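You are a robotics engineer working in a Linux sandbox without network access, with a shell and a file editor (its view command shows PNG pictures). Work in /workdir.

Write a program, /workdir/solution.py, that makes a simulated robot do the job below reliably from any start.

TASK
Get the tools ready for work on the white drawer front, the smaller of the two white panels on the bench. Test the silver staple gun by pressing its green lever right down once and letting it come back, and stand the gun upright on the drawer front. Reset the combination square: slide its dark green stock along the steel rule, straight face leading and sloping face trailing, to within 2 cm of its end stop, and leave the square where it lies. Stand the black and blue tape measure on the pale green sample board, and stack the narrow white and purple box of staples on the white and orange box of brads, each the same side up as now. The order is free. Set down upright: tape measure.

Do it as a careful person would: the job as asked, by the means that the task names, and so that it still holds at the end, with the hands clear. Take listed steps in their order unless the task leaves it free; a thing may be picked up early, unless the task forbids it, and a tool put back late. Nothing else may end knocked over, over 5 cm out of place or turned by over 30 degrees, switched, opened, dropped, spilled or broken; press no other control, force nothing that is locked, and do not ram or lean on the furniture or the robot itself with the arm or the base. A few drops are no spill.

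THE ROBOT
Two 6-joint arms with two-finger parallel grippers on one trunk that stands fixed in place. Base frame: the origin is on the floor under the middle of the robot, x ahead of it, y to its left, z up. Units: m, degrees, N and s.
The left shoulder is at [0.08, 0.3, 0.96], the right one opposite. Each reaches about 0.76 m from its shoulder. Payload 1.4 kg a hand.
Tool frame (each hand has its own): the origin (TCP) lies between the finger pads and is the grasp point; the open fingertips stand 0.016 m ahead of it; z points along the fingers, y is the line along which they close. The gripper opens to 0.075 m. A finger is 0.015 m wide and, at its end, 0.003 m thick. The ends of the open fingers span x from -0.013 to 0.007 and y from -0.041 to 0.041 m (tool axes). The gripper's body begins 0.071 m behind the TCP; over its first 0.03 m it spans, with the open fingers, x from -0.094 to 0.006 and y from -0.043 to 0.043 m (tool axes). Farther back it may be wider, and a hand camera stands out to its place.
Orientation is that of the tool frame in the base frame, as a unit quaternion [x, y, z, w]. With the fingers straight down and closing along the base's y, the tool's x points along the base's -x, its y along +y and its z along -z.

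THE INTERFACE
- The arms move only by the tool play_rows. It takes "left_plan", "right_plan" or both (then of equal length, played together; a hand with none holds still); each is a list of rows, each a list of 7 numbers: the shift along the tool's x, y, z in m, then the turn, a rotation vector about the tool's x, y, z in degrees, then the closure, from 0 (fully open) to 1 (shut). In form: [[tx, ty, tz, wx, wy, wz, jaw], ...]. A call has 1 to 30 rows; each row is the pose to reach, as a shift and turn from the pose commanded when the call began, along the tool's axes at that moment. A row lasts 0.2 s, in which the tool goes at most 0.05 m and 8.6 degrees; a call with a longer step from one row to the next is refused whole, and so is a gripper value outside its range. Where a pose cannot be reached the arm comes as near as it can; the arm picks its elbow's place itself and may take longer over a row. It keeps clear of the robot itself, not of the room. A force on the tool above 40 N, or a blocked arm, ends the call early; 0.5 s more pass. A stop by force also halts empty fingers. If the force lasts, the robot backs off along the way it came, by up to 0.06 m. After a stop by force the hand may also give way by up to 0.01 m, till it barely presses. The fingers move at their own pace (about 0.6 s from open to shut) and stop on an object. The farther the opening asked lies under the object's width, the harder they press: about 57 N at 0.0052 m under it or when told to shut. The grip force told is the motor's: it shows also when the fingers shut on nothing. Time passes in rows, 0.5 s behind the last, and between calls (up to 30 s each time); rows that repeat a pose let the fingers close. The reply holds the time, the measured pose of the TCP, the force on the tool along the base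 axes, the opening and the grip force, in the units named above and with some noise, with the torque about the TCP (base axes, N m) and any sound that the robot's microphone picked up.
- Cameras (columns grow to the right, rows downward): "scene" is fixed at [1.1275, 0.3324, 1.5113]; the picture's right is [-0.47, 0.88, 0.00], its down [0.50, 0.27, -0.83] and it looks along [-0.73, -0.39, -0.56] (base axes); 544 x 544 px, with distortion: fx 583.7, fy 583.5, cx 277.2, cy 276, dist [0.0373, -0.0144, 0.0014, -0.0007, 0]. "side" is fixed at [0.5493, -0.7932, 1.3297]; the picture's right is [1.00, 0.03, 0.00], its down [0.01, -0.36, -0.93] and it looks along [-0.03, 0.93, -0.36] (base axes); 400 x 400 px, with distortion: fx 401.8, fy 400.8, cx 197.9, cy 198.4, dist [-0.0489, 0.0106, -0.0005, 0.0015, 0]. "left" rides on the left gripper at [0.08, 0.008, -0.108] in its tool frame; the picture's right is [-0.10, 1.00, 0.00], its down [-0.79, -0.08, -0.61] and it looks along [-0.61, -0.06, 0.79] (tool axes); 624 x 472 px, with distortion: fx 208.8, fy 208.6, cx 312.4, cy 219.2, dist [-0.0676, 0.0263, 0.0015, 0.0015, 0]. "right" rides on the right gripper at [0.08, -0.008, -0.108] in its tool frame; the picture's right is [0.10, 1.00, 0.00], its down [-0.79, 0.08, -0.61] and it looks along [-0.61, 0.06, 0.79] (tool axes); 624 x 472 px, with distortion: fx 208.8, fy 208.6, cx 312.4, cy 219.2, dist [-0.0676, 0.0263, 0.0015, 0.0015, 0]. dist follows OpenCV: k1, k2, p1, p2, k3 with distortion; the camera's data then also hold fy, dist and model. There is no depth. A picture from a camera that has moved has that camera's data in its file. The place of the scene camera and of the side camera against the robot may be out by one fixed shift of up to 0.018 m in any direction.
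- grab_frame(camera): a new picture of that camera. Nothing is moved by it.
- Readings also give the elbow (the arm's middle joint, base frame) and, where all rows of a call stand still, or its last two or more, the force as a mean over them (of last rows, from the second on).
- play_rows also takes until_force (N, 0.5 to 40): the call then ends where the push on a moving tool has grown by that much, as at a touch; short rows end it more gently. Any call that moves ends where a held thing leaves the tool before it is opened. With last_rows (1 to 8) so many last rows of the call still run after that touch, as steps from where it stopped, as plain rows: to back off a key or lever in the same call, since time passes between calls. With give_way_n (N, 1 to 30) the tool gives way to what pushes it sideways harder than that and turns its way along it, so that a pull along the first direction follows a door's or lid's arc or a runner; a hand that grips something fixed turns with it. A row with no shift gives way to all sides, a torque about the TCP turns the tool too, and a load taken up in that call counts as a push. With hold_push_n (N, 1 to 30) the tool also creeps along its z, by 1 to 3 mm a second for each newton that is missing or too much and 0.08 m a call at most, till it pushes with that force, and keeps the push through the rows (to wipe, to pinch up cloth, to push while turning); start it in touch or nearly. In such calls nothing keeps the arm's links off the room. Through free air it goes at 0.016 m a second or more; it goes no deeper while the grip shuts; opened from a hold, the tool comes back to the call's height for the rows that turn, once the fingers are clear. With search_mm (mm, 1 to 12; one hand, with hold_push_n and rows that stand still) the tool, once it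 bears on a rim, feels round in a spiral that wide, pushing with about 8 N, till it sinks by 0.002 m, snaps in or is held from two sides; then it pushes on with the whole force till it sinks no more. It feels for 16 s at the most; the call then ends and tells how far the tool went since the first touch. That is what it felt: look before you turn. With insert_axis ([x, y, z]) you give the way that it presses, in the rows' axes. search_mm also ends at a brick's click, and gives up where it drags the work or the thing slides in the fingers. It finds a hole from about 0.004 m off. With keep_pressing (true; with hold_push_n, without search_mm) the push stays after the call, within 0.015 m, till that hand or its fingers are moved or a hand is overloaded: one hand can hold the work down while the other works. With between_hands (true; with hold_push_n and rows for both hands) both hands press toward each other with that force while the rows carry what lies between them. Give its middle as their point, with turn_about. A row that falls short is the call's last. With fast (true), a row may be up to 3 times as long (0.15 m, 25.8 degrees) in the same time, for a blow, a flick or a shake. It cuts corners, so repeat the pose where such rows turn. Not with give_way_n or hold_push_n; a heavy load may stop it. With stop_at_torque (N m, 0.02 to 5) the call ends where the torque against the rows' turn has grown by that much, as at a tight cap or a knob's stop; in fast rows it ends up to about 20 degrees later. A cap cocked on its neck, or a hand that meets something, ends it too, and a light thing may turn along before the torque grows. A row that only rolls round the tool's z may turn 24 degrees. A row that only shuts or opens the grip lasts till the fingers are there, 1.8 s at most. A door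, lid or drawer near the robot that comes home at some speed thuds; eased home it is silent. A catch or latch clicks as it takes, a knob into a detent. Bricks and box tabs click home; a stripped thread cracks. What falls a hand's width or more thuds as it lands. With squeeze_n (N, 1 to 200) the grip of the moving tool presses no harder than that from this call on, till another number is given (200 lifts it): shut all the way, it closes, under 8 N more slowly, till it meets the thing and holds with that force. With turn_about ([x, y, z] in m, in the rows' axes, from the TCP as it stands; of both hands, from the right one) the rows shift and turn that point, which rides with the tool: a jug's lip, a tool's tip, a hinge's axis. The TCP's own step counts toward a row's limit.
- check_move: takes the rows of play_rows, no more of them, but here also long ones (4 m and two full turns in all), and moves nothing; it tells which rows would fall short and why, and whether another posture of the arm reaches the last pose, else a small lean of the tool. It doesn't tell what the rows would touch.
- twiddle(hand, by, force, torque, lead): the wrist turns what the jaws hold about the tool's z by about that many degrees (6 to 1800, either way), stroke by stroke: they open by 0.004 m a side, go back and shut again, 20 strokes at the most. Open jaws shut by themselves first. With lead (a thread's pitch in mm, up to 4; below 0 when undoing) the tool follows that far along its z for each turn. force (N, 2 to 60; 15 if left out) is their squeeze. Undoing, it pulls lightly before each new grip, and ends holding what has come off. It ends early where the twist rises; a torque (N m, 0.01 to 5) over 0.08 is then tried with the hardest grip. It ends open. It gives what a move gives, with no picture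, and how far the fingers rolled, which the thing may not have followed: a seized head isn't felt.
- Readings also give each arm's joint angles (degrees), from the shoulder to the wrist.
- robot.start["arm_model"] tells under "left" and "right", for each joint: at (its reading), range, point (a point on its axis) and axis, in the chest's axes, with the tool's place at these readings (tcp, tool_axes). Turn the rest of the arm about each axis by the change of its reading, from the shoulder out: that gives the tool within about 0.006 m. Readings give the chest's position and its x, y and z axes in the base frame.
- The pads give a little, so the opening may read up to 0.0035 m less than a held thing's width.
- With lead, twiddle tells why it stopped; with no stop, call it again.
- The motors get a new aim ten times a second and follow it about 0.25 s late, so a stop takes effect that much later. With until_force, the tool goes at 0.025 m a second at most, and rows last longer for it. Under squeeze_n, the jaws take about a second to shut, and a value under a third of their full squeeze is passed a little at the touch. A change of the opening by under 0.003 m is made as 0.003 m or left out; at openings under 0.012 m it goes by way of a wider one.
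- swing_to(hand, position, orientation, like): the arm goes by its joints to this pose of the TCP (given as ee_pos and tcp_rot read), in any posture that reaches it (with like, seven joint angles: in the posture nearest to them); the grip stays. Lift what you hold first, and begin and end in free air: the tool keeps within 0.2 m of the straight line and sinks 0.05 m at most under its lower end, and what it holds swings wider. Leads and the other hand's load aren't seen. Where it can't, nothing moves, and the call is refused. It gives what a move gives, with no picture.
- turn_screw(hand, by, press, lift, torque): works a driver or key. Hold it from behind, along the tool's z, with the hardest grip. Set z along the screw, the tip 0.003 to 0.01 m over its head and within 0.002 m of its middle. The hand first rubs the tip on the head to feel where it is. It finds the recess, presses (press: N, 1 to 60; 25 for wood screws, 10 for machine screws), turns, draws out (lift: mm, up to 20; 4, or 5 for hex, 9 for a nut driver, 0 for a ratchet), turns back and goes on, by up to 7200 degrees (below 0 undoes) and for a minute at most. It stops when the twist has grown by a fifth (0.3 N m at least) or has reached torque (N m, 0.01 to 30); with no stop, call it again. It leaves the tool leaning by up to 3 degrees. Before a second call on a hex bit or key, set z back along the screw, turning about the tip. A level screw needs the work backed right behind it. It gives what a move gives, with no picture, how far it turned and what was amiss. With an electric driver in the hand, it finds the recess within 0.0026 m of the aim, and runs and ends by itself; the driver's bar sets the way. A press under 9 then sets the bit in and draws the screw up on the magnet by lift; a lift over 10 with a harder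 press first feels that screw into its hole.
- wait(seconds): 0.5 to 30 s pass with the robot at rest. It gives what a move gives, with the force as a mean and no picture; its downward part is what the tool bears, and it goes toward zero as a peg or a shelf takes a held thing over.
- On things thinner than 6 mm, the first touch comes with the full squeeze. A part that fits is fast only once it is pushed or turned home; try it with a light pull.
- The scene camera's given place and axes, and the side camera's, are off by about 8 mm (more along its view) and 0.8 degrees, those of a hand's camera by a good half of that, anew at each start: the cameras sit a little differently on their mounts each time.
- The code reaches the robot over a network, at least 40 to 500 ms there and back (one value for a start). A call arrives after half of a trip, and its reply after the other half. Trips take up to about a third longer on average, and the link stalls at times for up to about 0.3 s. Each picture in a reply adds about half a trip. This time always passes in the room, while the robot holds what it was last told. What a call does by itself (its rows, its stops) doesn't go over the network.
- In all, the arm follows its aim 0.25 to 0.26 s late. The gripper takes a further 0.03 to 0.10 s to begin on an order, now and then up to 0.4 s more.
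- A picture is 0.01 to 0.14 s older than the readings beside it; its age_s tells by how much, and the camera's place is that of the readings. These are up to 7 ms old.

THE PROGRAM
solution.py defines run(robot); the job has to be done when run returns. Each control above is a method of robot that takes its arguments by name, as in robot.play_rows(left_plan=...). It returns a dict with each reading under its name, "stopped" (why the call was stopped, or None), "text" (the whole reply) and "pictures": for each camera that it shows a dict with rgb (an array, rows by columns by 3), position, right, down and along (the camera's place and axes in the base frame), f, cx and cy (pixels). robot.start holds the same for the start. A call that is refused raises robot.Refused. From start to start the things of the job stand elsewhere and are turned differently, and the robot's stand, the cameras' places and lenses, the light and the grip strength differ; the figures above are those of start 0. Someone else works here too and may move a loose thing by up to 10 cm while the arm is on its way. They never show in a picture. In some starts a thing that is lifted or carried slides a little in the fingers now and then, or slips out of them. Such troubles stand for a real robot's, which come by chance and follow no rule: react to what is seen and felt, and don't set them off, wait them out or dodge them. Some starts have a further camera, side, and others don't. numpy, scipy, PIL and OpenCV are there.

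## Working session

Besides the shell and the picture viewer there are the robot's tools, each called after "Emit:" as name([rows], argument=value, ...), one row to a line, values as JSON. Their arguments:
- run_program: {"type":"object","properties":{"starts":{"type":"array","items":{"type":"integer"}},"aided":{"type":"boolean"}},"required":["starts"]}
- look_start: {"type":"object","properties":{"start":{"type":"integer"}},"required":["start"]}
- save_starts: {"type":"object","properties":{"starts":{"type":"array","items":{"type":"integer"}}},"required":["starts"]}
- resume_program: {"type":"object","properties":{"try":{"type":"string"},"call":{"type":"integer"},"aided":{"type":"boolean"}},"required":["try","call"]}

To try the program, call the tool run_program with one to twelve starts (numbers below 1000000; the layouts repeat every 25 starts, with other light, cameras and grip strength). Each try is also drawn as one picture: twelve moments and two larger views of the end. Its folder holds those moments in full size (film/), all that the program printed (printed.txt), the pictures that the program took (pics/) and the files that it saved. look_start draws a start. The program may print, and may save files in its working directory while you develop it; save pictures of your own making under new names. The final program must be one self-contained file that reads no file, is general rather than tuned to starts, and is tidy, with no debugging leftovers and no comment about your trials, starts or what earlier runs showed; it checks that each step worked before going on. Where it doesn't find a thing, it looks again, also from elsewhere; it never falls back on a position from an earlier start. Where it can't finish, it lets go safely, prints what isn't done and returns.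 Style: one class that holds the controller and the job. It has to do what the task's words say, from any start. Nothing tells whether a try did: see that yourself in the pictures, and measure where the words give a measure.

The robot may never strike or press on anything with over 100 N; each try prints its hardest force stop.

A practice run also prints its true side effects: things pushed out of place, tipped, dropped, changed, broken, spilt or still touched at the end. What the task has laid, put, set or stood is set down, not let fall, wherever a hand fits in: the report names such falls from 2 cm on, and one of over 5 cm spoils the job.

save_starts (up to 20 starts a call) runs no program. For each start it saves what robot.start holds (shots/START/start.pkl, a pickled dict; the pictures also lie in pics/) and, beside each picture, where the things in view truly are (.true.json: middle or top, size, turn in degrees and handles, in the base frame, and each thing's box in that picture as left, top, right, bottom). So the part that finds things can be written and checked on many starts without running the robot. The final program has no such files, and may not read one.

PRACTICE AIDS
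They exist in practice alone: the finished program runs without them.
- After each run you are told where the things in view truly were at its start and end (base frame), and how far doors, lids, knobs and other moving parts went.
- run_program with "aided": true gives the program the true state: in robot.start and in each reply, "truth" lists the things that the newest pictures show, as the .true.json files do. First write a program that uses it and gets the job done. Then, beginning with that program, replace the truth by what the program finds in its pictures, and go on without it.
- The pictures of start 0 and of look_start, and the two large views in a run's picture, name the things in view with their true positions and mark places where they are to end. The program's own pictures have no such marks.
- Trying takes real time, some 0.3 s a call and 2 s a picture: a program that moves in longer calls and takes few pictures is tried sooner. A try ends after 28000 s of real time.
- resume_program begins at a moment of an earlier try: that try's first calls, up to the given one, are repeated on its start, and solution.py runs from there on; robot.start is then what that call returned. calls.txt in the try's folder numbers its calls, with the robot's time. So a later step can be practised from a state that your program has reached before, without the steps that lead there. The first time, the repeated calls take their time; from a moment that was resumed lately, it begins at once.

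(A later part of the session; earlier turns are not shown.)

Emit:
run_program(starts=[28,29,32,34,41,42,43,30], aided=true)

```text
start 28: the program ran to its end; ended at 598 s after 294 calls; force stops 0; side effects: none; picture: runs/019_start28/film.png
truly, at the start (base frame, m): staple gun lever middle [0.58, -0.225, 0.985], turned to -0.0 degrees (shut 0.0, open 18.0); staple gun middle [0.58, -0.2, 0.942], turned -90.0 degrees; drawer front middle [0.75, -0.05, 0.889], turned -90.0 degrees; tape measure middle [0.485, -0.096, 0.913], turned 92.0 degrees; painted sample board middle [0.58, -0.235, 0.886], turned -90.0 degrees; square stock middle [0.609, 0.041, 0.888], slid to 0.08 (shut 0.0, open 0.18); staple box middle [0.497, 0.0, 0.892], turned 14.0 degrees; brad box middle [0.48, -0.26, 0.895], turned -90.0 degrees; combination square middle [0.57, 0.03, 0.881], turned -90.0 degrees; lamp lead connector middle [0.725, -0.395, 0.884], turned -90.0 degrees; lamp lead middle [0.73, -0.455, 0.883]; lamp lead splice middle [0.73, -0.53, 0.883], turned -90.0 degrees; lamp lead middle [0.73, -0.605, 0.883]
truly, at the end (base frame, m): staple gun lever middle [0.739, -0.122, 0.984], turned to -0.0 degrees (shut 0.0, open 18.0); staple gun middle [0.739, -0.097, 0.941], turned -89.0 degrees; drawer front middle [0.75, -0.05, 0.889], turned -90.0 degrees; tape measure middle [0.579, -0.233, 0.925], turned 75.0 degrees; painted sample board middle [0.58, -0.234, 0.886], turned -90.0 degrees; square stock middle [0.609, 0.056, 0.888], slid to 0.0652 (shut 0.0, open 0.18); staple box middle [0.479, -0.26, 0.922], turned 75.0 degrees; brad box middle [0.48, -0.26, 0.895], turned -90.0 degrees; combination square middle [0.57, 0.031, 0.881],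 turned -89.0 degrees
truly, parts that move: staple gun lever turns from 0 (shut) to 18 (open) degrees: -0 at the start, -0 to 17.7 on the way, -0 at the end; square stock slides from 0 (shut) to 180 (open) mm: 80 at the start, 52.2 to 80 on the way, 65.2 at the end; impact driver direction switch turns from -24 (shut) to 24 (open) degrees: -24 at the start, -24 to -24 on the way, -24 at the end; impact driver trigger slides from 0 (shut) to 8 (open) mm: -0 at the start, -0 to -0 on the way, -0 at the end; impact driver battery left release key turns from 0 (shut) to 8 (open) degrees: -0 at the start, -0 to -0 on the way, -0 at the end; fourth hinge screw slides from 0 (shut) to 12 (open) mm: 12 at the start, 12 to 12 on the way, 12 at the end; third hinge screw slides from 0 (shut) to 12 (open) mm: 0 at the start, 0 to 0 on the way, 0 at the end; hinge adjusting screw slides from 0 (shut) to 4 (open) mm: 0 at the start, 0 to 0 on the way, 0 at the end
Trying to reset the square: the fingers didn't close on the stock.
Trying to reset the square: the fingers didn't close on the stock.
Trying to reset the square: the fingers didn't close on the stock.
Trying to reset the square: the fingers didn't close on the stock.
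Not done: reset the square.

start 29: the program ran to its end; ended at 715 s after 369 calls; force stops 0; side effects: bag tape measure tipped; bag tape measure on the floor; picture: runs/019_start29/film.png
truly, at the start (base frame, m): staple gun lever middle [0.58, -0.225, 0.985], turned to -0.0 degrees (shut 0.0, open 18.0); staple gun middle [0.58, -0.2, 0.942], turned -90.0 degrees; drawer front middle [0.75, -0.05, 0.889], turned -90.0 degrees; tape measure middle [0.48, -0.14, 0.913], turned -90.0 degrees; painted sample board middle [0.58, -0.235, 0.886], turned -90.0 degrees; square stock middle [0.609, 0.041, 0.888], slid to 0.08 (shut 0.0, open 0.18); staple box middle [0.506, 0.1, 0.892], turned -52.0 degrees; brad box middle [0.48, -0.26, 0.895], turned -90.0 degrees; combination square middle [0.57, 0.03, 0.881], turned -90.0 degrees; lamp lead connector middle [0.725, -0.395, 0.884], turned -90.0 degrees; lamp lead middle [0.73, -0.455, 0.883]; lamp lead splice middle [0.73, -0.53, 0.883], turned -90.0 degrees; lamp lead middle [0.73, -0.605, 0.883]
truly, at the end (base frame, m): staple gun lever middle [0.741, -0.123, 0.984], turned to -0.0 degrees (shut 0.0, open 18.0); staple gun middle [0.74, -0.098, 0.941], turned -89.0 degrees; drawer front middle [0.75, -0.05, 0.889], turned -90.0 degrees; tape measure middle [0.338, -0.248, 0.016], turned 39.0 degrees; painted sample board middle [0.58, -0.234, 0.886], turned -90.0 degrees; square stock middle [0.609, 0.059, 0.888], slid to 0.0628 (shut 0.0, open 0.18); staple box middle [0.478, -0.257, 0.922], turned -106.0 degrees; brad box middle [0.48, -0.26, 0.895], turned -90.0 degrees; combination square middle [0.57, 0.031, 0.881], turned -89.0 degrees
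truly, parts that move: staple gun lever turns from 0 (shut) to 18 (open) degrees: -0 at the start, -0 to 18 on the way, -0 at the end; square stock slides from 0 (shut) to 180 (open) mm: 80 at the start, 45.7 to 80.8 on the way, 62.8 at the end; impact driver direction switch turns from -24 (shut) to 24 (open) degrees: -24 at the start, -24 to -24 on the way, -24 at the end; impact driver trigger slides from 0 (shut) to 8 (open) mm: -0 at the start, -0 to -0 on the way, -0 at the end; impact driver battery left release key turns from 0 (shut) to 8 (open) degrees: -0 at the start, -0 to -0 on the way, -0 at the end; fourth hinge screw slides from 0 (shut) to 12 (open) mm: 12 at the start, 12 to 12 on the way, 12 at the end; third hinge screw slides from 0 (shut) to 12 (open) mm: 0 at the start, 0 to 0 on the way, 0 at the end; hinge adjusting screw slides from 0 (shut) to 4 (open) mm: 0 at the start, 0 to 0 on the way, 0 at the end
Trying to stand the tape on the sample board: the tape isn't where it was.
Trying to stand the tape on the sample board: the tape isn't where it was.
Trying to stand the tape on the sample board: the tape isn't where it was.
Trying to stand the tape on the sample board: the tape isn't where it was.
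Trying to reset the square: the fingers didn't close on the stock.
Trying to reset the square: the fingers didn't close on the stock.
Trying to reset the square: the fingers didn't close on the stock.
Trying to reset the square: the fingers didn't close on the stock.
Not done: stand the tape on the sample board; reset the square.

start 32: the program ran to its end; ended at 302 s after 158 calls; force stops 0; side effects: none; picture: runs/019_start32/film.png
truly, at the start (base frame, m): staple gun lever middle [0.58, -0.175, 0.985], turned to -0.0 degrees (shut 0.0, open 18.0); staple gun middle [0.58, -0.15, 0.942], turned -90.0 degrees; drawer front middle [0.748, -0.012, 0.889], turned 91.0 degrees; tape measure middle [0.466, -0.075, 0.913], turned 85.0 degrees; painted sample board middle [0.58, -0.185, 0.886], turned -90.0 degrees; square stock middle [0.609, 0.091, 0.888], slid to 0.08 (shut 0.0, open 0.18); staple box middle [0.512, 0.029, 0.892], turned 105.0 degrees; brad box middle [0.48, -0.21, 0.895], turned -90.0 degrees; combination square middle [0.57, 0.08, 0.881], turned -90.0 degrees; lamp lead connector middle [0.725, -0.345, 0.884], turned -90.0 degrees; lamp lead middle [0.73, -0.405, 0.883]; lamp lead splice middle [0.73, -0.48, 0.883], turned -90.0 degrees; lamp lead middle [0.73, -0.555, 0.883]; cross-head screwdriver middle [0.57, -0.745, 0.895], turned -90.0 degrees; impact driver battery middle [0.83, -0.38, 0.905], turned 10.0 degrees
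truly, at the end (base frame, m): staple gun lever middle [0.74, -0.083, 0.984], turned to -0.0 degrees (shut 0.0, open 18.0); staple gun middle [0.739, -0.058, 0.941], turned -87.0 degrees; drawer front middle [0.748, -0.012, 0.889], turned 91.0 degrees; tape measure middle [0.576, -0.187, 0.925], turned 45.0 degrees; painted sample board middle [0.58, -0.184, 0.886], turned -90.0 degrees; square stock middle [0.609, 0.091, 0.888], slid to 0.08 (shut 0.0, open 0.18); staple box middle [0.477, -0.21, 0.922], turned 90.0 degrees; brad box middle [0.48, -0.21, 0.895], turned -90.0 degrees; combination square middle [0.57, 0.08, 0.881], turned -90.0 degrees
truly, parts that move: staple gun lever turns from 0 (shut) to 18 (open) degrees: -0 at the start, -0 to 17.8 on the way, -0 at the end; square stock slides from 0 (shut) to 180 (open) mm: 80 at the start, 80 to 80 on the way, 80 at the end; impact driver direction switch turns from -24 (shut) to 24 (open) degrees: -24 at the start, -24 to -24 on the way, -24 at the end; impact driver trigger slides from 0 (shut) to 8 (open) mm: -0 at the start, -0 to -0 on the way, -0 at the end; impact driver battery left release key turns from 0 (shut) to 8 (open) degrees: -0 at the start, -0 to -0 on the way, -0 at the end; fourth hinge screw slides from 0 (shut) to 12 (open) mm: 12 at the start, 12 to 12 on the way, 12 at the end; third hinge screw slides from 0 (shut) to 12 (open) mm: 0 at the start, 0 to 0 on the way, 0 at the end
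The tools are ready.

start 34: the program ran to its end; ended at 649 s after 332 calls; force stops 0; side effects: none; picture: runs/019_start34/film.png
truly, at the start (base frame, m): staple gun lever middle [0.53, -0.125, 0.985], turned to -0.0 degrees (shut 0.0, open 18.0); staple gun middle [0.53, -0.1, 0.942], turned -90.0 degrees; drawer front middle [0.716, -0.018, 0.889], turned 92.0 degrees; tape measure middle [0.415, -0.06, 0.913], turned 89.0 degrees; painted sample board middle [0.53, -0.135, 0.886], turned -90.0 degrees; square stock middle [0.559, 0.141, 0.888], slid to 0.08 (shut 0.0, open 0.18); staple box middle [0.483, 0.123, 0.892], turned 86.0 degrees; brad box middle [0.43, -0.16, 0.895], turned -90.0 degrees; combination square middle [0.52, 0.13, 0.881], turned -90.0 degrees; lamp lead connector middle [0.675, -0.295, 0.884], turned -90.0 degrees; lamp lead middle [0.68, -0.355, 0.883]; lamp lead splice middle [0.68, -0.43, 0.883], turned -90.0 degrees; cross-head screwdriver middle [0.52, -0.695, 0.895], turned -90.0 degrees; lamp lead middle [0.68, -0.505, 0.883]
truly, at the end (base frame, m): staple gun lever middle [0.709, -0.09, 0.984], turned to -0.0 degrees (shut 0.0, open 18.0); staple gun middle [0.708, -0.065, 0.941], turned -89.0 degrees; drawer front middle [0.716, -0.018, 0.889], turned 92.0 degrees; tape measure middle [0.529, -0.135, 0.925], turned 60.0 degrees; painted sample board middle [0.53, -0.134, 0.886], turned -90.0 degrees; square stock middle [0.559, 0.147, 0.888], slid to 0.0752 (shut 0.0, open 0.18); staple box middle [0.431, -0.158, 0.922], turned 89.0 degrees; brad box middle [0.43, -0.16, 0.895], turned -90.0 degrees; combination square middle [0.52, 0.131, 0.881], turned -89.0 degrees; lamp lead connector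 middle [0.675, -0.295, 0.884], turned -90.0 degrees; impact driver direction switch middle [0.744, -0.336, 1.122], turned to -24.0 degrees (shut -24.0, open 24.0); lamp lead middle [0.68, -0.355, 0.883]; lamp lead splice middle [0.68, -0.43, 0.883], turned -90.0 degrees
truly, parts that move: staple gun lever turns from 0 (shut) to 18 (open) degrees: -0 at the start, -0 to 18 on the way, -0 at the end; square stock slides from 0 (shut) to 180 (open) mm: 80 at the start, 75.2 to 93.1 on the way, 75.2 at the end; impact driver direction switch turns from -24 (shut) to 24 (open) degrees: -24 at the start, -24 to -24 on the way, -24 at the end; impact driver trigger slides from 0 (shut) to 8 (open) mm: -0 at the start, -0 to -0 on the way, -0 at the end; impact driver battery left release key turns from 0 (shut) to 8 (open) degrees: -0 at the start, -0 to -0 on the way, -0 at the end; fourth hinge screw slides from 0 (shut) to 12 (open) mm: 12 at the start, 12 to 12 on the way, 12 at the end; third hinge screw slides from 0 (shut) to 12 (open) mm: 0 at the start, 0 to 0 on the way, 0 at the end; second hinge screw slides from 0 (shut) to 12 (open) mm: 0 at the start, 0 to 0 on the way, 0 at the end
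Trying to reset the square: the fingers didn't close on the stock.
Trying to reset the square: the fingers didn't close on the stock.
Trying to reset the square: the fingers didn't close on the stock.
Trying to reset the square: the fingers didn't close on the stock.
Not done: reset the square.

start 41: the program ran to its end; ended at 925 s after 507 calls; force stops 0; side effects: combi square was pushed out of place; brad box was pushed out of place; picture: runs/019_start41/film.png
truly, at the start (base frame, m): staple gun lever middle [0.53, -0.175, 0.985], turned to -0.0 degrees (shut 0.0, open 18.0); staple gun middle [0.53, -0.15, 0.942], turned -90.0 degrees; drawer front middle [0.7, 0.0, 0.889], turned -90.0 degrees; tape measure middle [0.43, -0.09, 0.913], turned -90.0 degrees; painted sample board middle [0.53, -0.185, 0.886], turned -90.0 degrees; square stock middle [0.559, 0.091, 0.888], slid to 0.08 (shut 0.0, open 0.18); staple box middle [0.477, 0.063, 0.892], turned 101.0 degrees; brad box middle [0.43, -0.21, 0.895], turned -90.0 degrees; combination square middle [0.52, 0.08, 0.881], turned -90.0 degrees; lamp lead connector middle [0.675, -0.345, 0.884], turned -90.0 degrees; lamp lead middle [0.68, -0.405, 0.883]; lamp lead splice middle [0.68, -0.48, 0.883], turned -90.0 degrees
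truly, at the end (base frame, m): staple gun lever middle [0.689, -0.073, 0.984], turned to -0.0 degrees (shut 0.0, open 18.0); staple gun middle [0.69, -0.048, 0.941], turned -90.0 degrees; drawer front middle [0.7, 0.0, 0.889], turned -90.0 degrees; tape measure middle [0.534, -0.176, 0.925], turned -120.0 degrees; painted sample board middle [0.53, -0.184, 0.886], turned -90.0 degrees; square stock middle [0.559, 0.14, 0.888], slid to 0.0827 (shut 0.0, open 0.18); staple box middle [0.424, -0.203, 0.91], turned 101.0 degrees; brad box middle [0.424, -0.279, 0.895], turned -90.0 degrees; combination square middle [0.519, 0.135, 0.881], turned -94.0 degrees; lamp lead connector middle [0.675, -0.345, 0.884], turned -90.0 degrees; impact driver direction switch middle [0.744, -0.386, 1.122], turned to -24.0 degrees (shut -24.0, open 24.0); lamp lead middle [0.68, -0.405, 0.883]
truly, parts that move: staple gun lever turns from 0 (shut) to 18 (open) degrees: -0 at the start, -0 to 18 on the way, -0 at the end; square stock slides from 0 (shut) to 180 (open) mm: 80 at the start, 62.6 to 82.7 on the way, 82.7 at the end; impact driver direction switch turns from -24 (shut) to 24 (open) degrees: -24 at the start, -24 to -24 on the way, -24 at the end; impact driver trigger slides from 0 (shut) to 8 (open) mm: -0 at the start, -0 to -0 on the way, -0 at the end; impact driver battery left release key turns from 0 (shut) to 8 (open) degrees: -0 at the start, -0 to -0 on the way, -0 at the end; third hinge screw slides from 0 (shut) to 12 (open) mm: 0 at the start, 0 to 0 on the way, 0 at the end; fourth hinge screw slides from 0 (shut) to 12 (open) mm: 12 at the start, 12 to 12 on the way, 12 at the end; cordless drill trigger slides from 0 (shut) to 8 (open) mm: -0 at the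 start, -0 to -0 on the way, -0 at the end
Trying to stack the staples on the brads: the brads isn't where it was.
Trying to reset the square: the fingers didn't close on the stock.
Trying to reset the square: the fingers didn't close on the stock.
Trying to reset the square: the fingers didn't close on the stock.
Trying to reset the square: the fingers didn't close on the stock.
Not done: stack the staples on the brads; reset the square.

start 42: the program ran to its end; ended at 271 s after 153 calls; force stops 0; side effects: none; picture: runs/019_start42/film.png
truly, at the start (base frame, m): staple gun lever middle [0.53, -0.175, 0.985], turned to -0.0 degrees (shut 0.0, open 18.0); staple gun middle [0.53, -0.15, 0.942], turned -90.0 degrees; drawer front middle [0.7, 0.0, 0.889], turned -90.0 degrees; tape measure middle [0.417, -0.041, 0.913], turned -91.0 degrees; painted sample board middle [0.53, -0.185, 0.886], turned -90.0 degrees; square stock middle [0.559, 0.091, 0.888], slid to 0.08 (shut 0.0, open 0.18); staple box middle [0.471, 0.139, 0.892], turned -94.0 degrees; brad box middle [0.43, -0.21, 0.895], turned -90.0 degrees; combination square middle [0.52, 0.08, 0.881], turned -90.0 degrees; lamp lead connector middle [0.675, -0.345, 0.884], turned -90.0 degrees; lamp lead middle [0.68, -0.405, 0.883]; lamp lead splice middle [0.68, -0.48, 0.883], turned -90.0 degrees
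truly, at the end (base frame, m): staple gun lever middle [0.693, -0.074, 0.984], turned to -0.0 degrees (shut 0.0, open 18.0); staple gun middle [0.693, -0.049, 0.941], turned -90.0 degrees; drawer front middle [0.7, 0.0, 0.889], turned -90.0 degrees; tape measure middle [0.529, -0.184, 0.925], turned -104.0 degrees; painted sample board middle [0.53, -0.184, 0.886], turned -90.0 degrees; square stock middle [0.56, 0.09, 0.888], slid to 0.08 (shut 0.0, open 0.18); staple box middle [0.431, -0.21, 0.922], turned -91.0 degrees; brad box middle [0.43, -0.21, 0.895], turned -90.0 degrees; combination square middle [0.521, 0.08, 0.881], turned -91.0 degrees; lamp lead connector middle [0.675, -0.345, 0.884], turned -90.0 degrees; impact driver direction switch middle [0.744, -0.386, 1.122], turned to -24.0 degrees (shut -24.0, open 24.0); lamp lead middle [0.68, -0.405, 0.883]
truly, parts that move: staple gun lever turns from 0 (shut) to 18 (open) degrees: -0 at the start, -0 to 17.9 on the way, -0 at the end; square stock slides from 0 (shut) to 180 (open) mm: 80 at the start, 80 to 80 on the way, 80 at the end; impact driver direction switch turns from -24 (shut) to 24 (open) degrees: -24 at the start, -24 to -24 on the way, -24 at the end; impact driver trigger slides from 0 (shut) to 8 (open) mm: -0 at the start, -0 to -0 on the way, -0 at the end; impact driver battery left release key turns from 0 (shut) to 8 (open) degrees: -0 at the start, -0 to -0 on the way, -0 at the end; fourth hinge screw slides from 0 (shut) to 12 (open) mm: 12 at the start, 12 to 12 on the way, 12 at the end; third hinge screw slides from 0 (shut) to 12 (open) mm: 0 at the start, 0 to 0 on the way, 0 at the end; hinge adjusting screw slides from 0 (shut) to 4 (open) mm: 0 at the start, 0 to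 0 on the way, 0 at the end
The tools are ready.

start 43: the program ran to its end; ended at 549 s after 244 calls; force stops 0; side effects: none; picture: runs/019_start43/film.png
truly, at the start (base frame, m): staple gun lever middle [0.53, -0.175, 0.985], turned to -0.0 degrees (shut 0.0, open 18.0); staple gun middle [0.53, -0.15, 0.942], turned -90.0 degrees; drawer front middle [0.7, 0.0, 0.889], turned -90.0 degrees; tape measure middle [0.421, 0.045, 0.913], turned 81.0 degrees; painted sample board middle [0.53, -0.185, 0.886], turned -90.0 degrees; square stock middle [0.559, 0.091, 0.888], slid to 0.08 (shut 0.0, open 0.18); staple box middle [0.476, 0.076, 0.892], turned -91.0 degrees; brad box middle [0.43, -0.21, 0.895], turned -90.0 degrees; combination square middle [0.52, 0.08, 0.881], turned -90.0 degrees; lamp lead connector middle [0.675, -0.345, 0.884], turned -90.0 degrees; lamp lead middle [0.68, -0.405, 0.883]; lamp lead splice middle [0.68, -0.48, 0.883], turned -90.0 degrees
truly, at the end (base frame, m): staple gun lever middle [0.692, -0.074, 0.984], turned to -0.0 degrees (shut 0.0, open 18.0); staple gun middle [0.692, -0.049, 0.941], turned -90.0 degrees; drawer front middle [0.7, 0.0, 0.889], turned -90.0 degrees; tape measure middle [0.528, -0.186, 0.925], turned 60.0 degrees; painted sample board middle [0.53, -0.184, 0.886], turned -90.0 degrees; square stock middle [0.56, 0.144, 0.888], slid to 0.0272 (shut 0.0, open 0.18); staple box middle [0.431, -0.208, 0.922], turned -91.0 degrees; brad box middle [0.43, -0.21, 0.895], turned -90.0 degrees; combination square middle [0.521, 0.08, 0.881], turned -90.0 degrees; lamp lead connector middle [0.675, -0.345, 0.884], turned -90.0 degrees; impact driver direction switch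 middle [0.744, -0.386, 1.122], turned to -24.0 degrees (shut -24.0, open 24.0); lamp lead middle [0.68, -0.405, 0.883]
truly, parts that move: staple gun lever turns from 0 (shut) to 18 (open) degrees: -0 at the start, -0 to 17.9 on the way, -0 at the end; square stock slides from 0 (shut) to 180 (open) mm: 80 at the start, 27.2 to 97.4 on the way, 27.2 at the end; impact driver direction switch turns from -24 (shut) to 24 (open) degrees: -24 at the start, -24 to -24 on the way, -24 at the end; impact driver trigger slides from 0 (shut) to 8 (open) mm: -0 at the start, -0 to -0 on the way, -0 at the end; impact driver battery left release key turns from 0 (shut) to 8 (open) degrees: -0 at the start, -0 to -0 on the way, -0 at the end; fourth hinge screw slides from 0 (shut) to 12 (open) mm: 12 at the start, 12 to 12 on the way, 12 at the end; third hinge screw slides from 0 (shut) to 12 (open) mm: 0 at the start, 0 to 0 on the way, 0 at the end; cordless drill battery right release key turns from 0 (shut) to 8 (open) degrees: -0 at the start, -0 to -0 on the way, -0 at the end
Trying to reset the square: the fingers didn't close on the stock.
Trying to reset the square: stopped in row 17 (left hand): the held thing left the tool; the commanded pose is now the measured one.
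Giving up: the right arm fell short.
Not done: reset the square.

start 30: the program ran to its end; ended at 352 s after 180 calls; force stops 0; side effects: none; picture: runs/019_start30/film.png
truly, at the start (base frame, m): staple gun lever middle [0.53, -0.125, 0.985], turned to -0.0 degrees (shut 0.0, open 18.0); staple gun middle [0.53, -0.1, 0.942], turned -90.0 degrees; drawer front middle [0.718, 0.06, 0.889], turned 93.0 degrees; tape measure middle [0.419, -0.055, 0.913], turned 82.0 degrees; painted sample board middle [0.53, -0.135, 0.886], turned -90.0 degrees; square stock middle [0.559, 0.141, 0.888], slid to 0.08 (shut 0.0, open 0.18); staple box middle [0.451, 0.101, 0.892], turned 172.0 degrees; brad box middle [0.43, -0.16, 0.895], turned -90.0 degrees; combination square middle [0.52, 0.13, 0.881], turned -90.0 degrees; lamp lead connector middle [0.675, -0.295, 0.884], turned -90.0 degrees; lamp lead middle [0.68, -0.355, 0.883]; lamp lead splice middle [0.68, -0.43, 0.883], turned -90.0 degrees; cross-head screwdriver middle [0.52, -0.695, 0.895], turned -90.0 degrees; lamp lead middle [0.68, -0.505, 0.883]
truly, at the end (base frame, m): staple gun lever middle [0.713, -0.014, 0.984], turned to -0.0 degrees (shut 0.0, open 18.0); staple gun middle [0.712, 0.011, 0.941], turned -88.0 degrees; drawer front middle [0.718, 0.06, 0.889], turned 93.0 degrees; tape measure middle [0.529, -0.136, 0.925], turned 75.0 degrees; painted sample board middle [0.53, -0.134, 0.886], turned -90.0 degrees; square stock middle [0.56, 0.188, 0.888], slid to 0.0345 (shut 0.0, open 0.18); staple box middle [0.427, -0.162, 0.922], turned 106.0 degrees; brad box middle [0.43, -0.16, 0.895], turned -90.0 degrees; combination square middle [0.52, 0.132,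 0.881], turned -91.0 degrees; lamp lead connector middle [0.675, -0.295, 0.884], turned -90.0 degrees; third hinge screw middle [0.885, -0.037, 0.914], slid to 0.0 (shut 0.0, open 0.012); lamp lead middle [0.68, -0.355, 0.883]; fourth hinge screw middle [0.885, -0.083, 0.902], slid to 0.012 (shut 0.0, open 0.012); impact driver middle [0.771, -0.332, 1.023], turned 10.0 degrees; impact driver battery left release key middle [0.802, -0.287, 0.906], turned to -0.0 degrees (shut 0.0, open 8.0); impact driver direction switch middle [0.744, -0.336, 1.122], turned to -24.0 degrees (shut -24.0, open 24.0)
truly, parts that move: staple gun lever turns from 0 (shut) to 18 (open) degrees: -0 at the start, -0 to 18 on the way, -0 at the end; square stock slides from 0 (shut) to 180 (open) mm: 80 at the start, 34.5 to 80 on the way, 34.5 at the end; impact driver direction switch turns from -24 (shut) to 24 (open) degrees: -24 at the start, -24 to -24 on the way, -24 at the end; impact driver trigger slides from 0 (shut) to 8 (open) mm: -0 at the start, -0 to -0 on the way, -0 at the end; impact driver battery left release key turns from 0 (shut) to 8 (open) degrees: -0 at the start, -0 to -0 on the way, -0 at the end; fourth hinge screw slides from 0 (shut) to 12 (open) mm: 12 at the start, 12 to 12 on the way, 12 at the end; third hinge screw slides from 0 (shut) to 12 (open) mm: 0 at the start, 0 to 0 on the way, 0 at the end; second hinge screw slides from 0 (shut) to 12 (open) mm: 0 at the start, 0 to 0 on the way, 0 at the end
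Trying to reset the square: stopped in row 12 (left hand): the held thing left the tool; the commanded pose is now the measured one.
Giving up: the right arm fell short.
Not done: reset the square.
```

```bash
cd /workdir; ls; ls runs; wc -l src/*; cat build.sh
```

```text
build.sh
dev
pics
runs
shots
solution.py
src
src_aided
start0
view
003_start0
004_start0
005_start0
006_start0
007_start0
008_start0
009_start0
010_start3
010_start7
011_start3
011_start7
012_start12
012_start3
013_start0
014_start0
015_start0
015_start7
016_start1
016_start13
016_start15
016_start18
016_start19
016_start2
016_start20
016_start3
016_start4
016_start5
016_start8
016_start9
017_start0
017_start3
017_start4
017_start8
018_start4
019_start28
019_start29
019_start30
019_start32
019_start34
019_start41
019_start42
019_start43
  183 src/0_head.py
  273 src/1_move.py
  415 src/2_see.py
  348 src/3_job.py
    4 src/4_tail.py
   92 src/dev.py
 1315 total
#!/bin/sh
cd /workdir
if [ "$1" = final ]; then cat src/0_head.py src/1_move.py src/2_see.py src/3_job.py src/4_tail.py > solution.py
else cat src/0_head.py src/1_move.py src/2_see.py src/3_job.py src/dev.py > solution.py; fi
python3 -m pyflakes solution.py 2>/dev/null | head; wc solution.py
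```

```bash
cd /workdir; cat src/0_head.py
```

```text
"""Gets the tools on the bench ready for work.

The robot tests the staple gun and stands it on the drawer front, stands the tape measure on the
sample board, stacks the staples on the brads and resets the combination square.

It sees by matching the outlines of the things to edges in its pictures.  One Kalman filter holds
where the things are and how the arms truly stand, so every picture also calibrates the arm.

Poses are 4 x 4 matrices in the base frame, lengths are in metres and angles in degrees.  A thing's
own frame has its origin in the middle of its underside and its x axis along its length.
"""
from contextlib import suppress
from itertools import product

import cv2
import numpy as np
from scipy.spatial import ConvexHull
from scipy.spatial.transform import Rotation

X, Y, Z = np.eye(3)

# The arms.  Joints: base, shoulder, elbow, wrist pitch, wrist yaw, roll.
SIDE = {"left": 1, "right": -1}
LOWEST = np.array([-90, -60, 29, -86.5, -85, -116])
HIGHEST = np.array([90, 116, 168, 86.5, 85, 116])
STIFFNESS = np.radians([80, 80, 80, 10, 10, 10])  # N m per degree
FRICTION = np.array([0.15, 0.65, 0.45, 0.3, 0.25, 0.2])  # dead band of each joint
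DITHER = np.array([0.35, 1.1, -0.95, 0.6, 0.45, 0.45])
STRAIN = 9.5  # a joint that gives way farther than this counts as blocked
PARKED = np.array([0.0, -5, 80, 84, 0, 0])
LOOKOUTS = np.array([[15, 8, 58, 84, 0, 0], [22, 25, 54, 84, 0, 0], [30, 30, 38, 84, 0, 0]])
LEANS = np.array(sorted(np.arange(-30.0, 75), key=lambda lean: abs(lean - 0.1)))
WIDEST = 0.075
FINGERTIP = 0.016
# Edges of a finger as its camera sees them: x, distance from the pad's face and z, in millimetres.
FINGER_EDGES = [((-13.1, 0, 2.4), (-39, 0, -37.6)), ((7.7, 2.7, 8.4), (7.7, 7.2, -15.6)),
                ((7.7, 10.7, -23.6), (7.7, 20, -45.6)), ((7.7, 0.5, 12.1), (7.7, 2.1, 12.1))]

# The things.
BENCH = 0.88
WEIGHT = {"gun": 8.0, "tape": 2.5, "staples": 2.0}
LEVER_HEIGHT, LEVER_PIVOT, LEVER_TRAVEL = 0.093, -0.040, 18.0
GUN_BALANCE = -0.010
END_STOP = 0.08  # of the stock, from the middle of the rule
THICKNESS = {"lever": 0.0225, "gun": 0.009, "tape": 0.032, "staples": 0.040, "stock": 0.057}
# Ways to take a thing across its width: height of the fingertips, opening, and how awkward it is.
GRIPS = {"tape": [(0.020, 0.070, 0), (0.030, 0.070, 0.5), (0.020, 0.054, 1), (0.030, 0.054, 1.5)],
         "staples": [(0.005, 0.070, 0), (0.009, 0.070, 0.5), (0.005, 0.057, 1), (0.009, 0.057, 1.5)]}
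# Height at which a thing rests on another.
TOPS = {"board": 0.012, "front": 0.011, "brads": 0.030}
# Boxes that hold each thing, as x, y and z ranges in millimetres.
SOLIDS = {
    "gun": [(-85, 85, -14, 14, 0, 42), (-85, -43, -13, 13, 42, 100), (-43, 86, -11, 11, 88, 98)],
    "staples": [(-50, 50, -20, 20, 0, 25)],
    "brads": [(-42.5, 42.5, -27.5, 27.5, 0, 30)],
    "tape": [(-36, 34, -17, 17, 0, 48), (-29, 29, -16, 16, 48, 59), (-20, 20, -16, 16, 59, 67)],
    "stock": [(-30, 28, -12, 12, 0, 10), (-40, 20, 12, 50, 0, 22), (-40, -10, 50, 100, 0, 15)],
    "front": [(-225, 225, -75, 75, 0, 19)],
    "board": [(-110, 110, -65, 65, 0, 12)],
    "rule": [(-150, 150, -12, 12, 0, 3)],
}
# Weights of log red, green and blue that set a colour off from what lies around it.
TONES = {"white": (-0.5, 0, 1), "bright": (0.3, 0.3, 0.4), "mint": (-1, 1, 0), "green": (-0.6, 1, -0.4),
         "dark": (-0.25, -0.15, 0), "purple": (-0.4, -0.8, 0.5), "orange": (0.8, -0.5, -0.8),
         "black": (-0.12, -0.09, -0.03)}
# Convex patches of one colour by which each thing is known, as corners in millimetres.
PATCHES = {
    "gun": [("green", [*product((-39, 85), (-11, 11), (91.5, 94.5)),
                       *product((-39, 85), (-10, 10), (89.3, 96.7)),
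                       *product((-39, 85), (-7, 7), (88, 98))])],
    "brads": [("bright", [*product((-42.5, 42.5), (-27.5, 27.5), (29.9, 30))]),
              ("orange", [*product((-42.5, 42.5), (15, 27.5), (29.9, 30))]),
              ("dark", [*product((-19.5, 19.5), (-1.5, 12), (29.9, 30))])],
    "staples": [("white", [*product((-50, 50), (-19.7, 20), (24.9, 25))]),
                ("purple", [*product((-50, 50), (10.5, 20), (24.9, 25))])],
    "tape": [("dark", [(33 * np.cos(angle), y, 33 + 33 * np.sin(angle)) for y in (-16, 16)
                       for angle in np.linspace(0, np.pi, 13)] + [*product((-35, 33), (-16, 16), (0, 20))])],
    "stock": [("dark", [(x, y, z) for x, y in ((-40, 12), (38, 12), (-22, 68), (-40, 68)) for z in (0, 15)]),
              ("dark", [(x, y, z) for x, y in ((-40, 68), (-22, 68), (-26, 100), (-40, 100)) for z in (0, 15)]),
              ("dark", [*product((-30, 28), (-12, 12), (3, 10))])],
    "front": [("white", [*product((-225.2, 225.2), (-75.3, 75.3), (18.9, 19))])],
    "board": [("mint", [*product((-100, 100), (-55, 55), (11.9, 12))])],
    "rule": [("white", [*product((-150, 150), (-12, 12), (2.9, 3))])],
    "head": [("dark", [*product((-85, -43), (-13, 13), (42, 100))])],
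}
TWO_ENDED = ("gun", "tape", "front", "board", "rule")  # these look much the same from either end
LANDMARKS = ("gun", "staples", "stock", "front")  # one picture is enough to know these

# The filter's state has six numbers for each of these: a shift and a turn, or the joints' offsets.
SLOT = {name: slice(6 * index, 6 * index + 6) for index, name in enumerate(
    [*SOLIDS, *SIDE, "left joints", "right joints"])}
UNKNOWN = {"thing": [0.02, 0.02, 0.0003, 0.1, 0.1, 8], "arm": [0.005, 0.005, 0.005, 0.5, 0.5, 0.1],
           "joints": [1.4] * 6, "mount": [0.005, 0.005, 0.005, 0.2, 0.2, 0.2]}
NUDGE = np.array([0.005, 0.005, 0.0003, 0.1, 0.1, 4])  # how far a thing may be off after it was handled
DRIFT = {"thing": [0.0003, 0.0003, 0, 0, 0, 0.15], "arm": [0.0008, 0.0008, 0.0008, 0.05, 0.05, 0],
         "joints": [0.05, 0.05, 0.05, 0.15, 0.15, 0.12]}


def shift(vector):
    """Pose that only moves by the vector (or poses for several vectors)."""
    vector = np.asarray(vector, float)
    pose = np.tile(np.eye(4), vector.shape[:-1] + (1, 1))
    pose[..., :3, 3] = vector
    return pose


def turn(axis, degrees=1.0):
    """Pose that only turns about the axis (or poses for several angles)."""
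    vector = np.asarray(degrees, float)[..., None] * axis
    pose = np.tile(np.eye(4), vector.shape[:-1] + (1, 1))
    matrices = Rotation.from_rotvec(vector.reshape(-1, 3), degrees=True).as_matrix()
    pose[..., :3, :3] = matrices.reshape(vector.shape[:-1] + (3, 3))
    return pose


def displace(pose, change):
    """The pose shifted by the first three numbers and turned on the spot by the last three."""
    moved = turn(change[..., 3:]) @ pose
    moved[..., :3, 3] = pose[..., :3, 3] + change[..., :3]
    return moved


def apply(pose, points):
    origin = pose[..., None, :3, 3] if pose.ndim > 2 else pose[:3, 3]
    return np.asarray(points) @ np.swapaxes(pose[..., :3, :3], -1, -2) + origin


def rotation_vector(pose):
    return Rotation.from_matrix(pose[..., :3, :3]).as_rotvec(degrees=True)


def heading(pose):
    return np.degrees(np.arctan2(pose[..., 1, 0], pose[..., 0, 0]))


def wrap(degrees, period=360):
    return (degrees + period / 2) % period - period / 2


def tool_pose(position, pointing, closing):
    """Pose of a hand from the way its fingers point and the line along which they close."""
    z = np.asarray(pointing, float) / np.linalg.norm(pointing)
    y = closing - z * (z @ closing)
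    y /= np.linalg.norm(y)
    pose = shift(position)
    pose[:3, :3] = np.stack([np.cross(y, z), y, z], 1)
    return pose


def blend(start, end, parts):
    """Poses at the given parts of the straight way from one pose to another."""
    parts = np.asarray(parts, float)
    poses = start @ turn(rotation_vector(np.linalg.inv(start) @ end), parts)
    poses[..., :3, 3] = start[:3, 3] + parts[..., None] * (end[:3, 3] - start[:3, 3])
    return poses


class BenchJob:
    """The controller of the two arms, their eyes, and the job."""

    def __init__(self, robot):
        self.robot = robot
        self.reading = robot.start
        self.stand = {hand: self.shoulder(hand) for hand in SIDE}  # true place of the shoulder
        self.offset = {hand: np.zeros(6) for hand in SIDE}  # true joint angles less the read ones
        self.given_mount = {hand: np.linalg.inv(self.read_pose(hand))
                            @ self.given_camera(robot.start["pictures"][hand]) for hand in SIDE}
        self.mount = dict(self.given_mount)  # true place of a camera on its hand
        self.aim = {hand: self.read_joints(hand) for hand in SIDE}  # what the motors were told
        self.goal = dict(self.aim)  # where the joints should be
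        self.slack = {hand: np.zeros(6) for hand in SIDE}
        self.sag = {hand: np.zeros(6) for hand in SIDE}
        self.push = {hand: np.zeros(6) for hand in SIDE}  # force and torque the hand exerts
        self.opening = {hand: WIDEST for hand in SIDE}
        self.held = {}  # for a hand: the thing's name, its pose in the hand, and how to give it back
        self.things = {}  # last known poses
        self.lost = set(SOLIDS)
        self.edges = {name: self.edges_of(name) for name in PATCHES}
        self.spread = np.zeros((6 * len(SLOT), 6 * len(SLOT)))
        self.random = np.random.default_rng(0)
        self.thuds = 0
        self.gun_tested = False
        self.forget()
```

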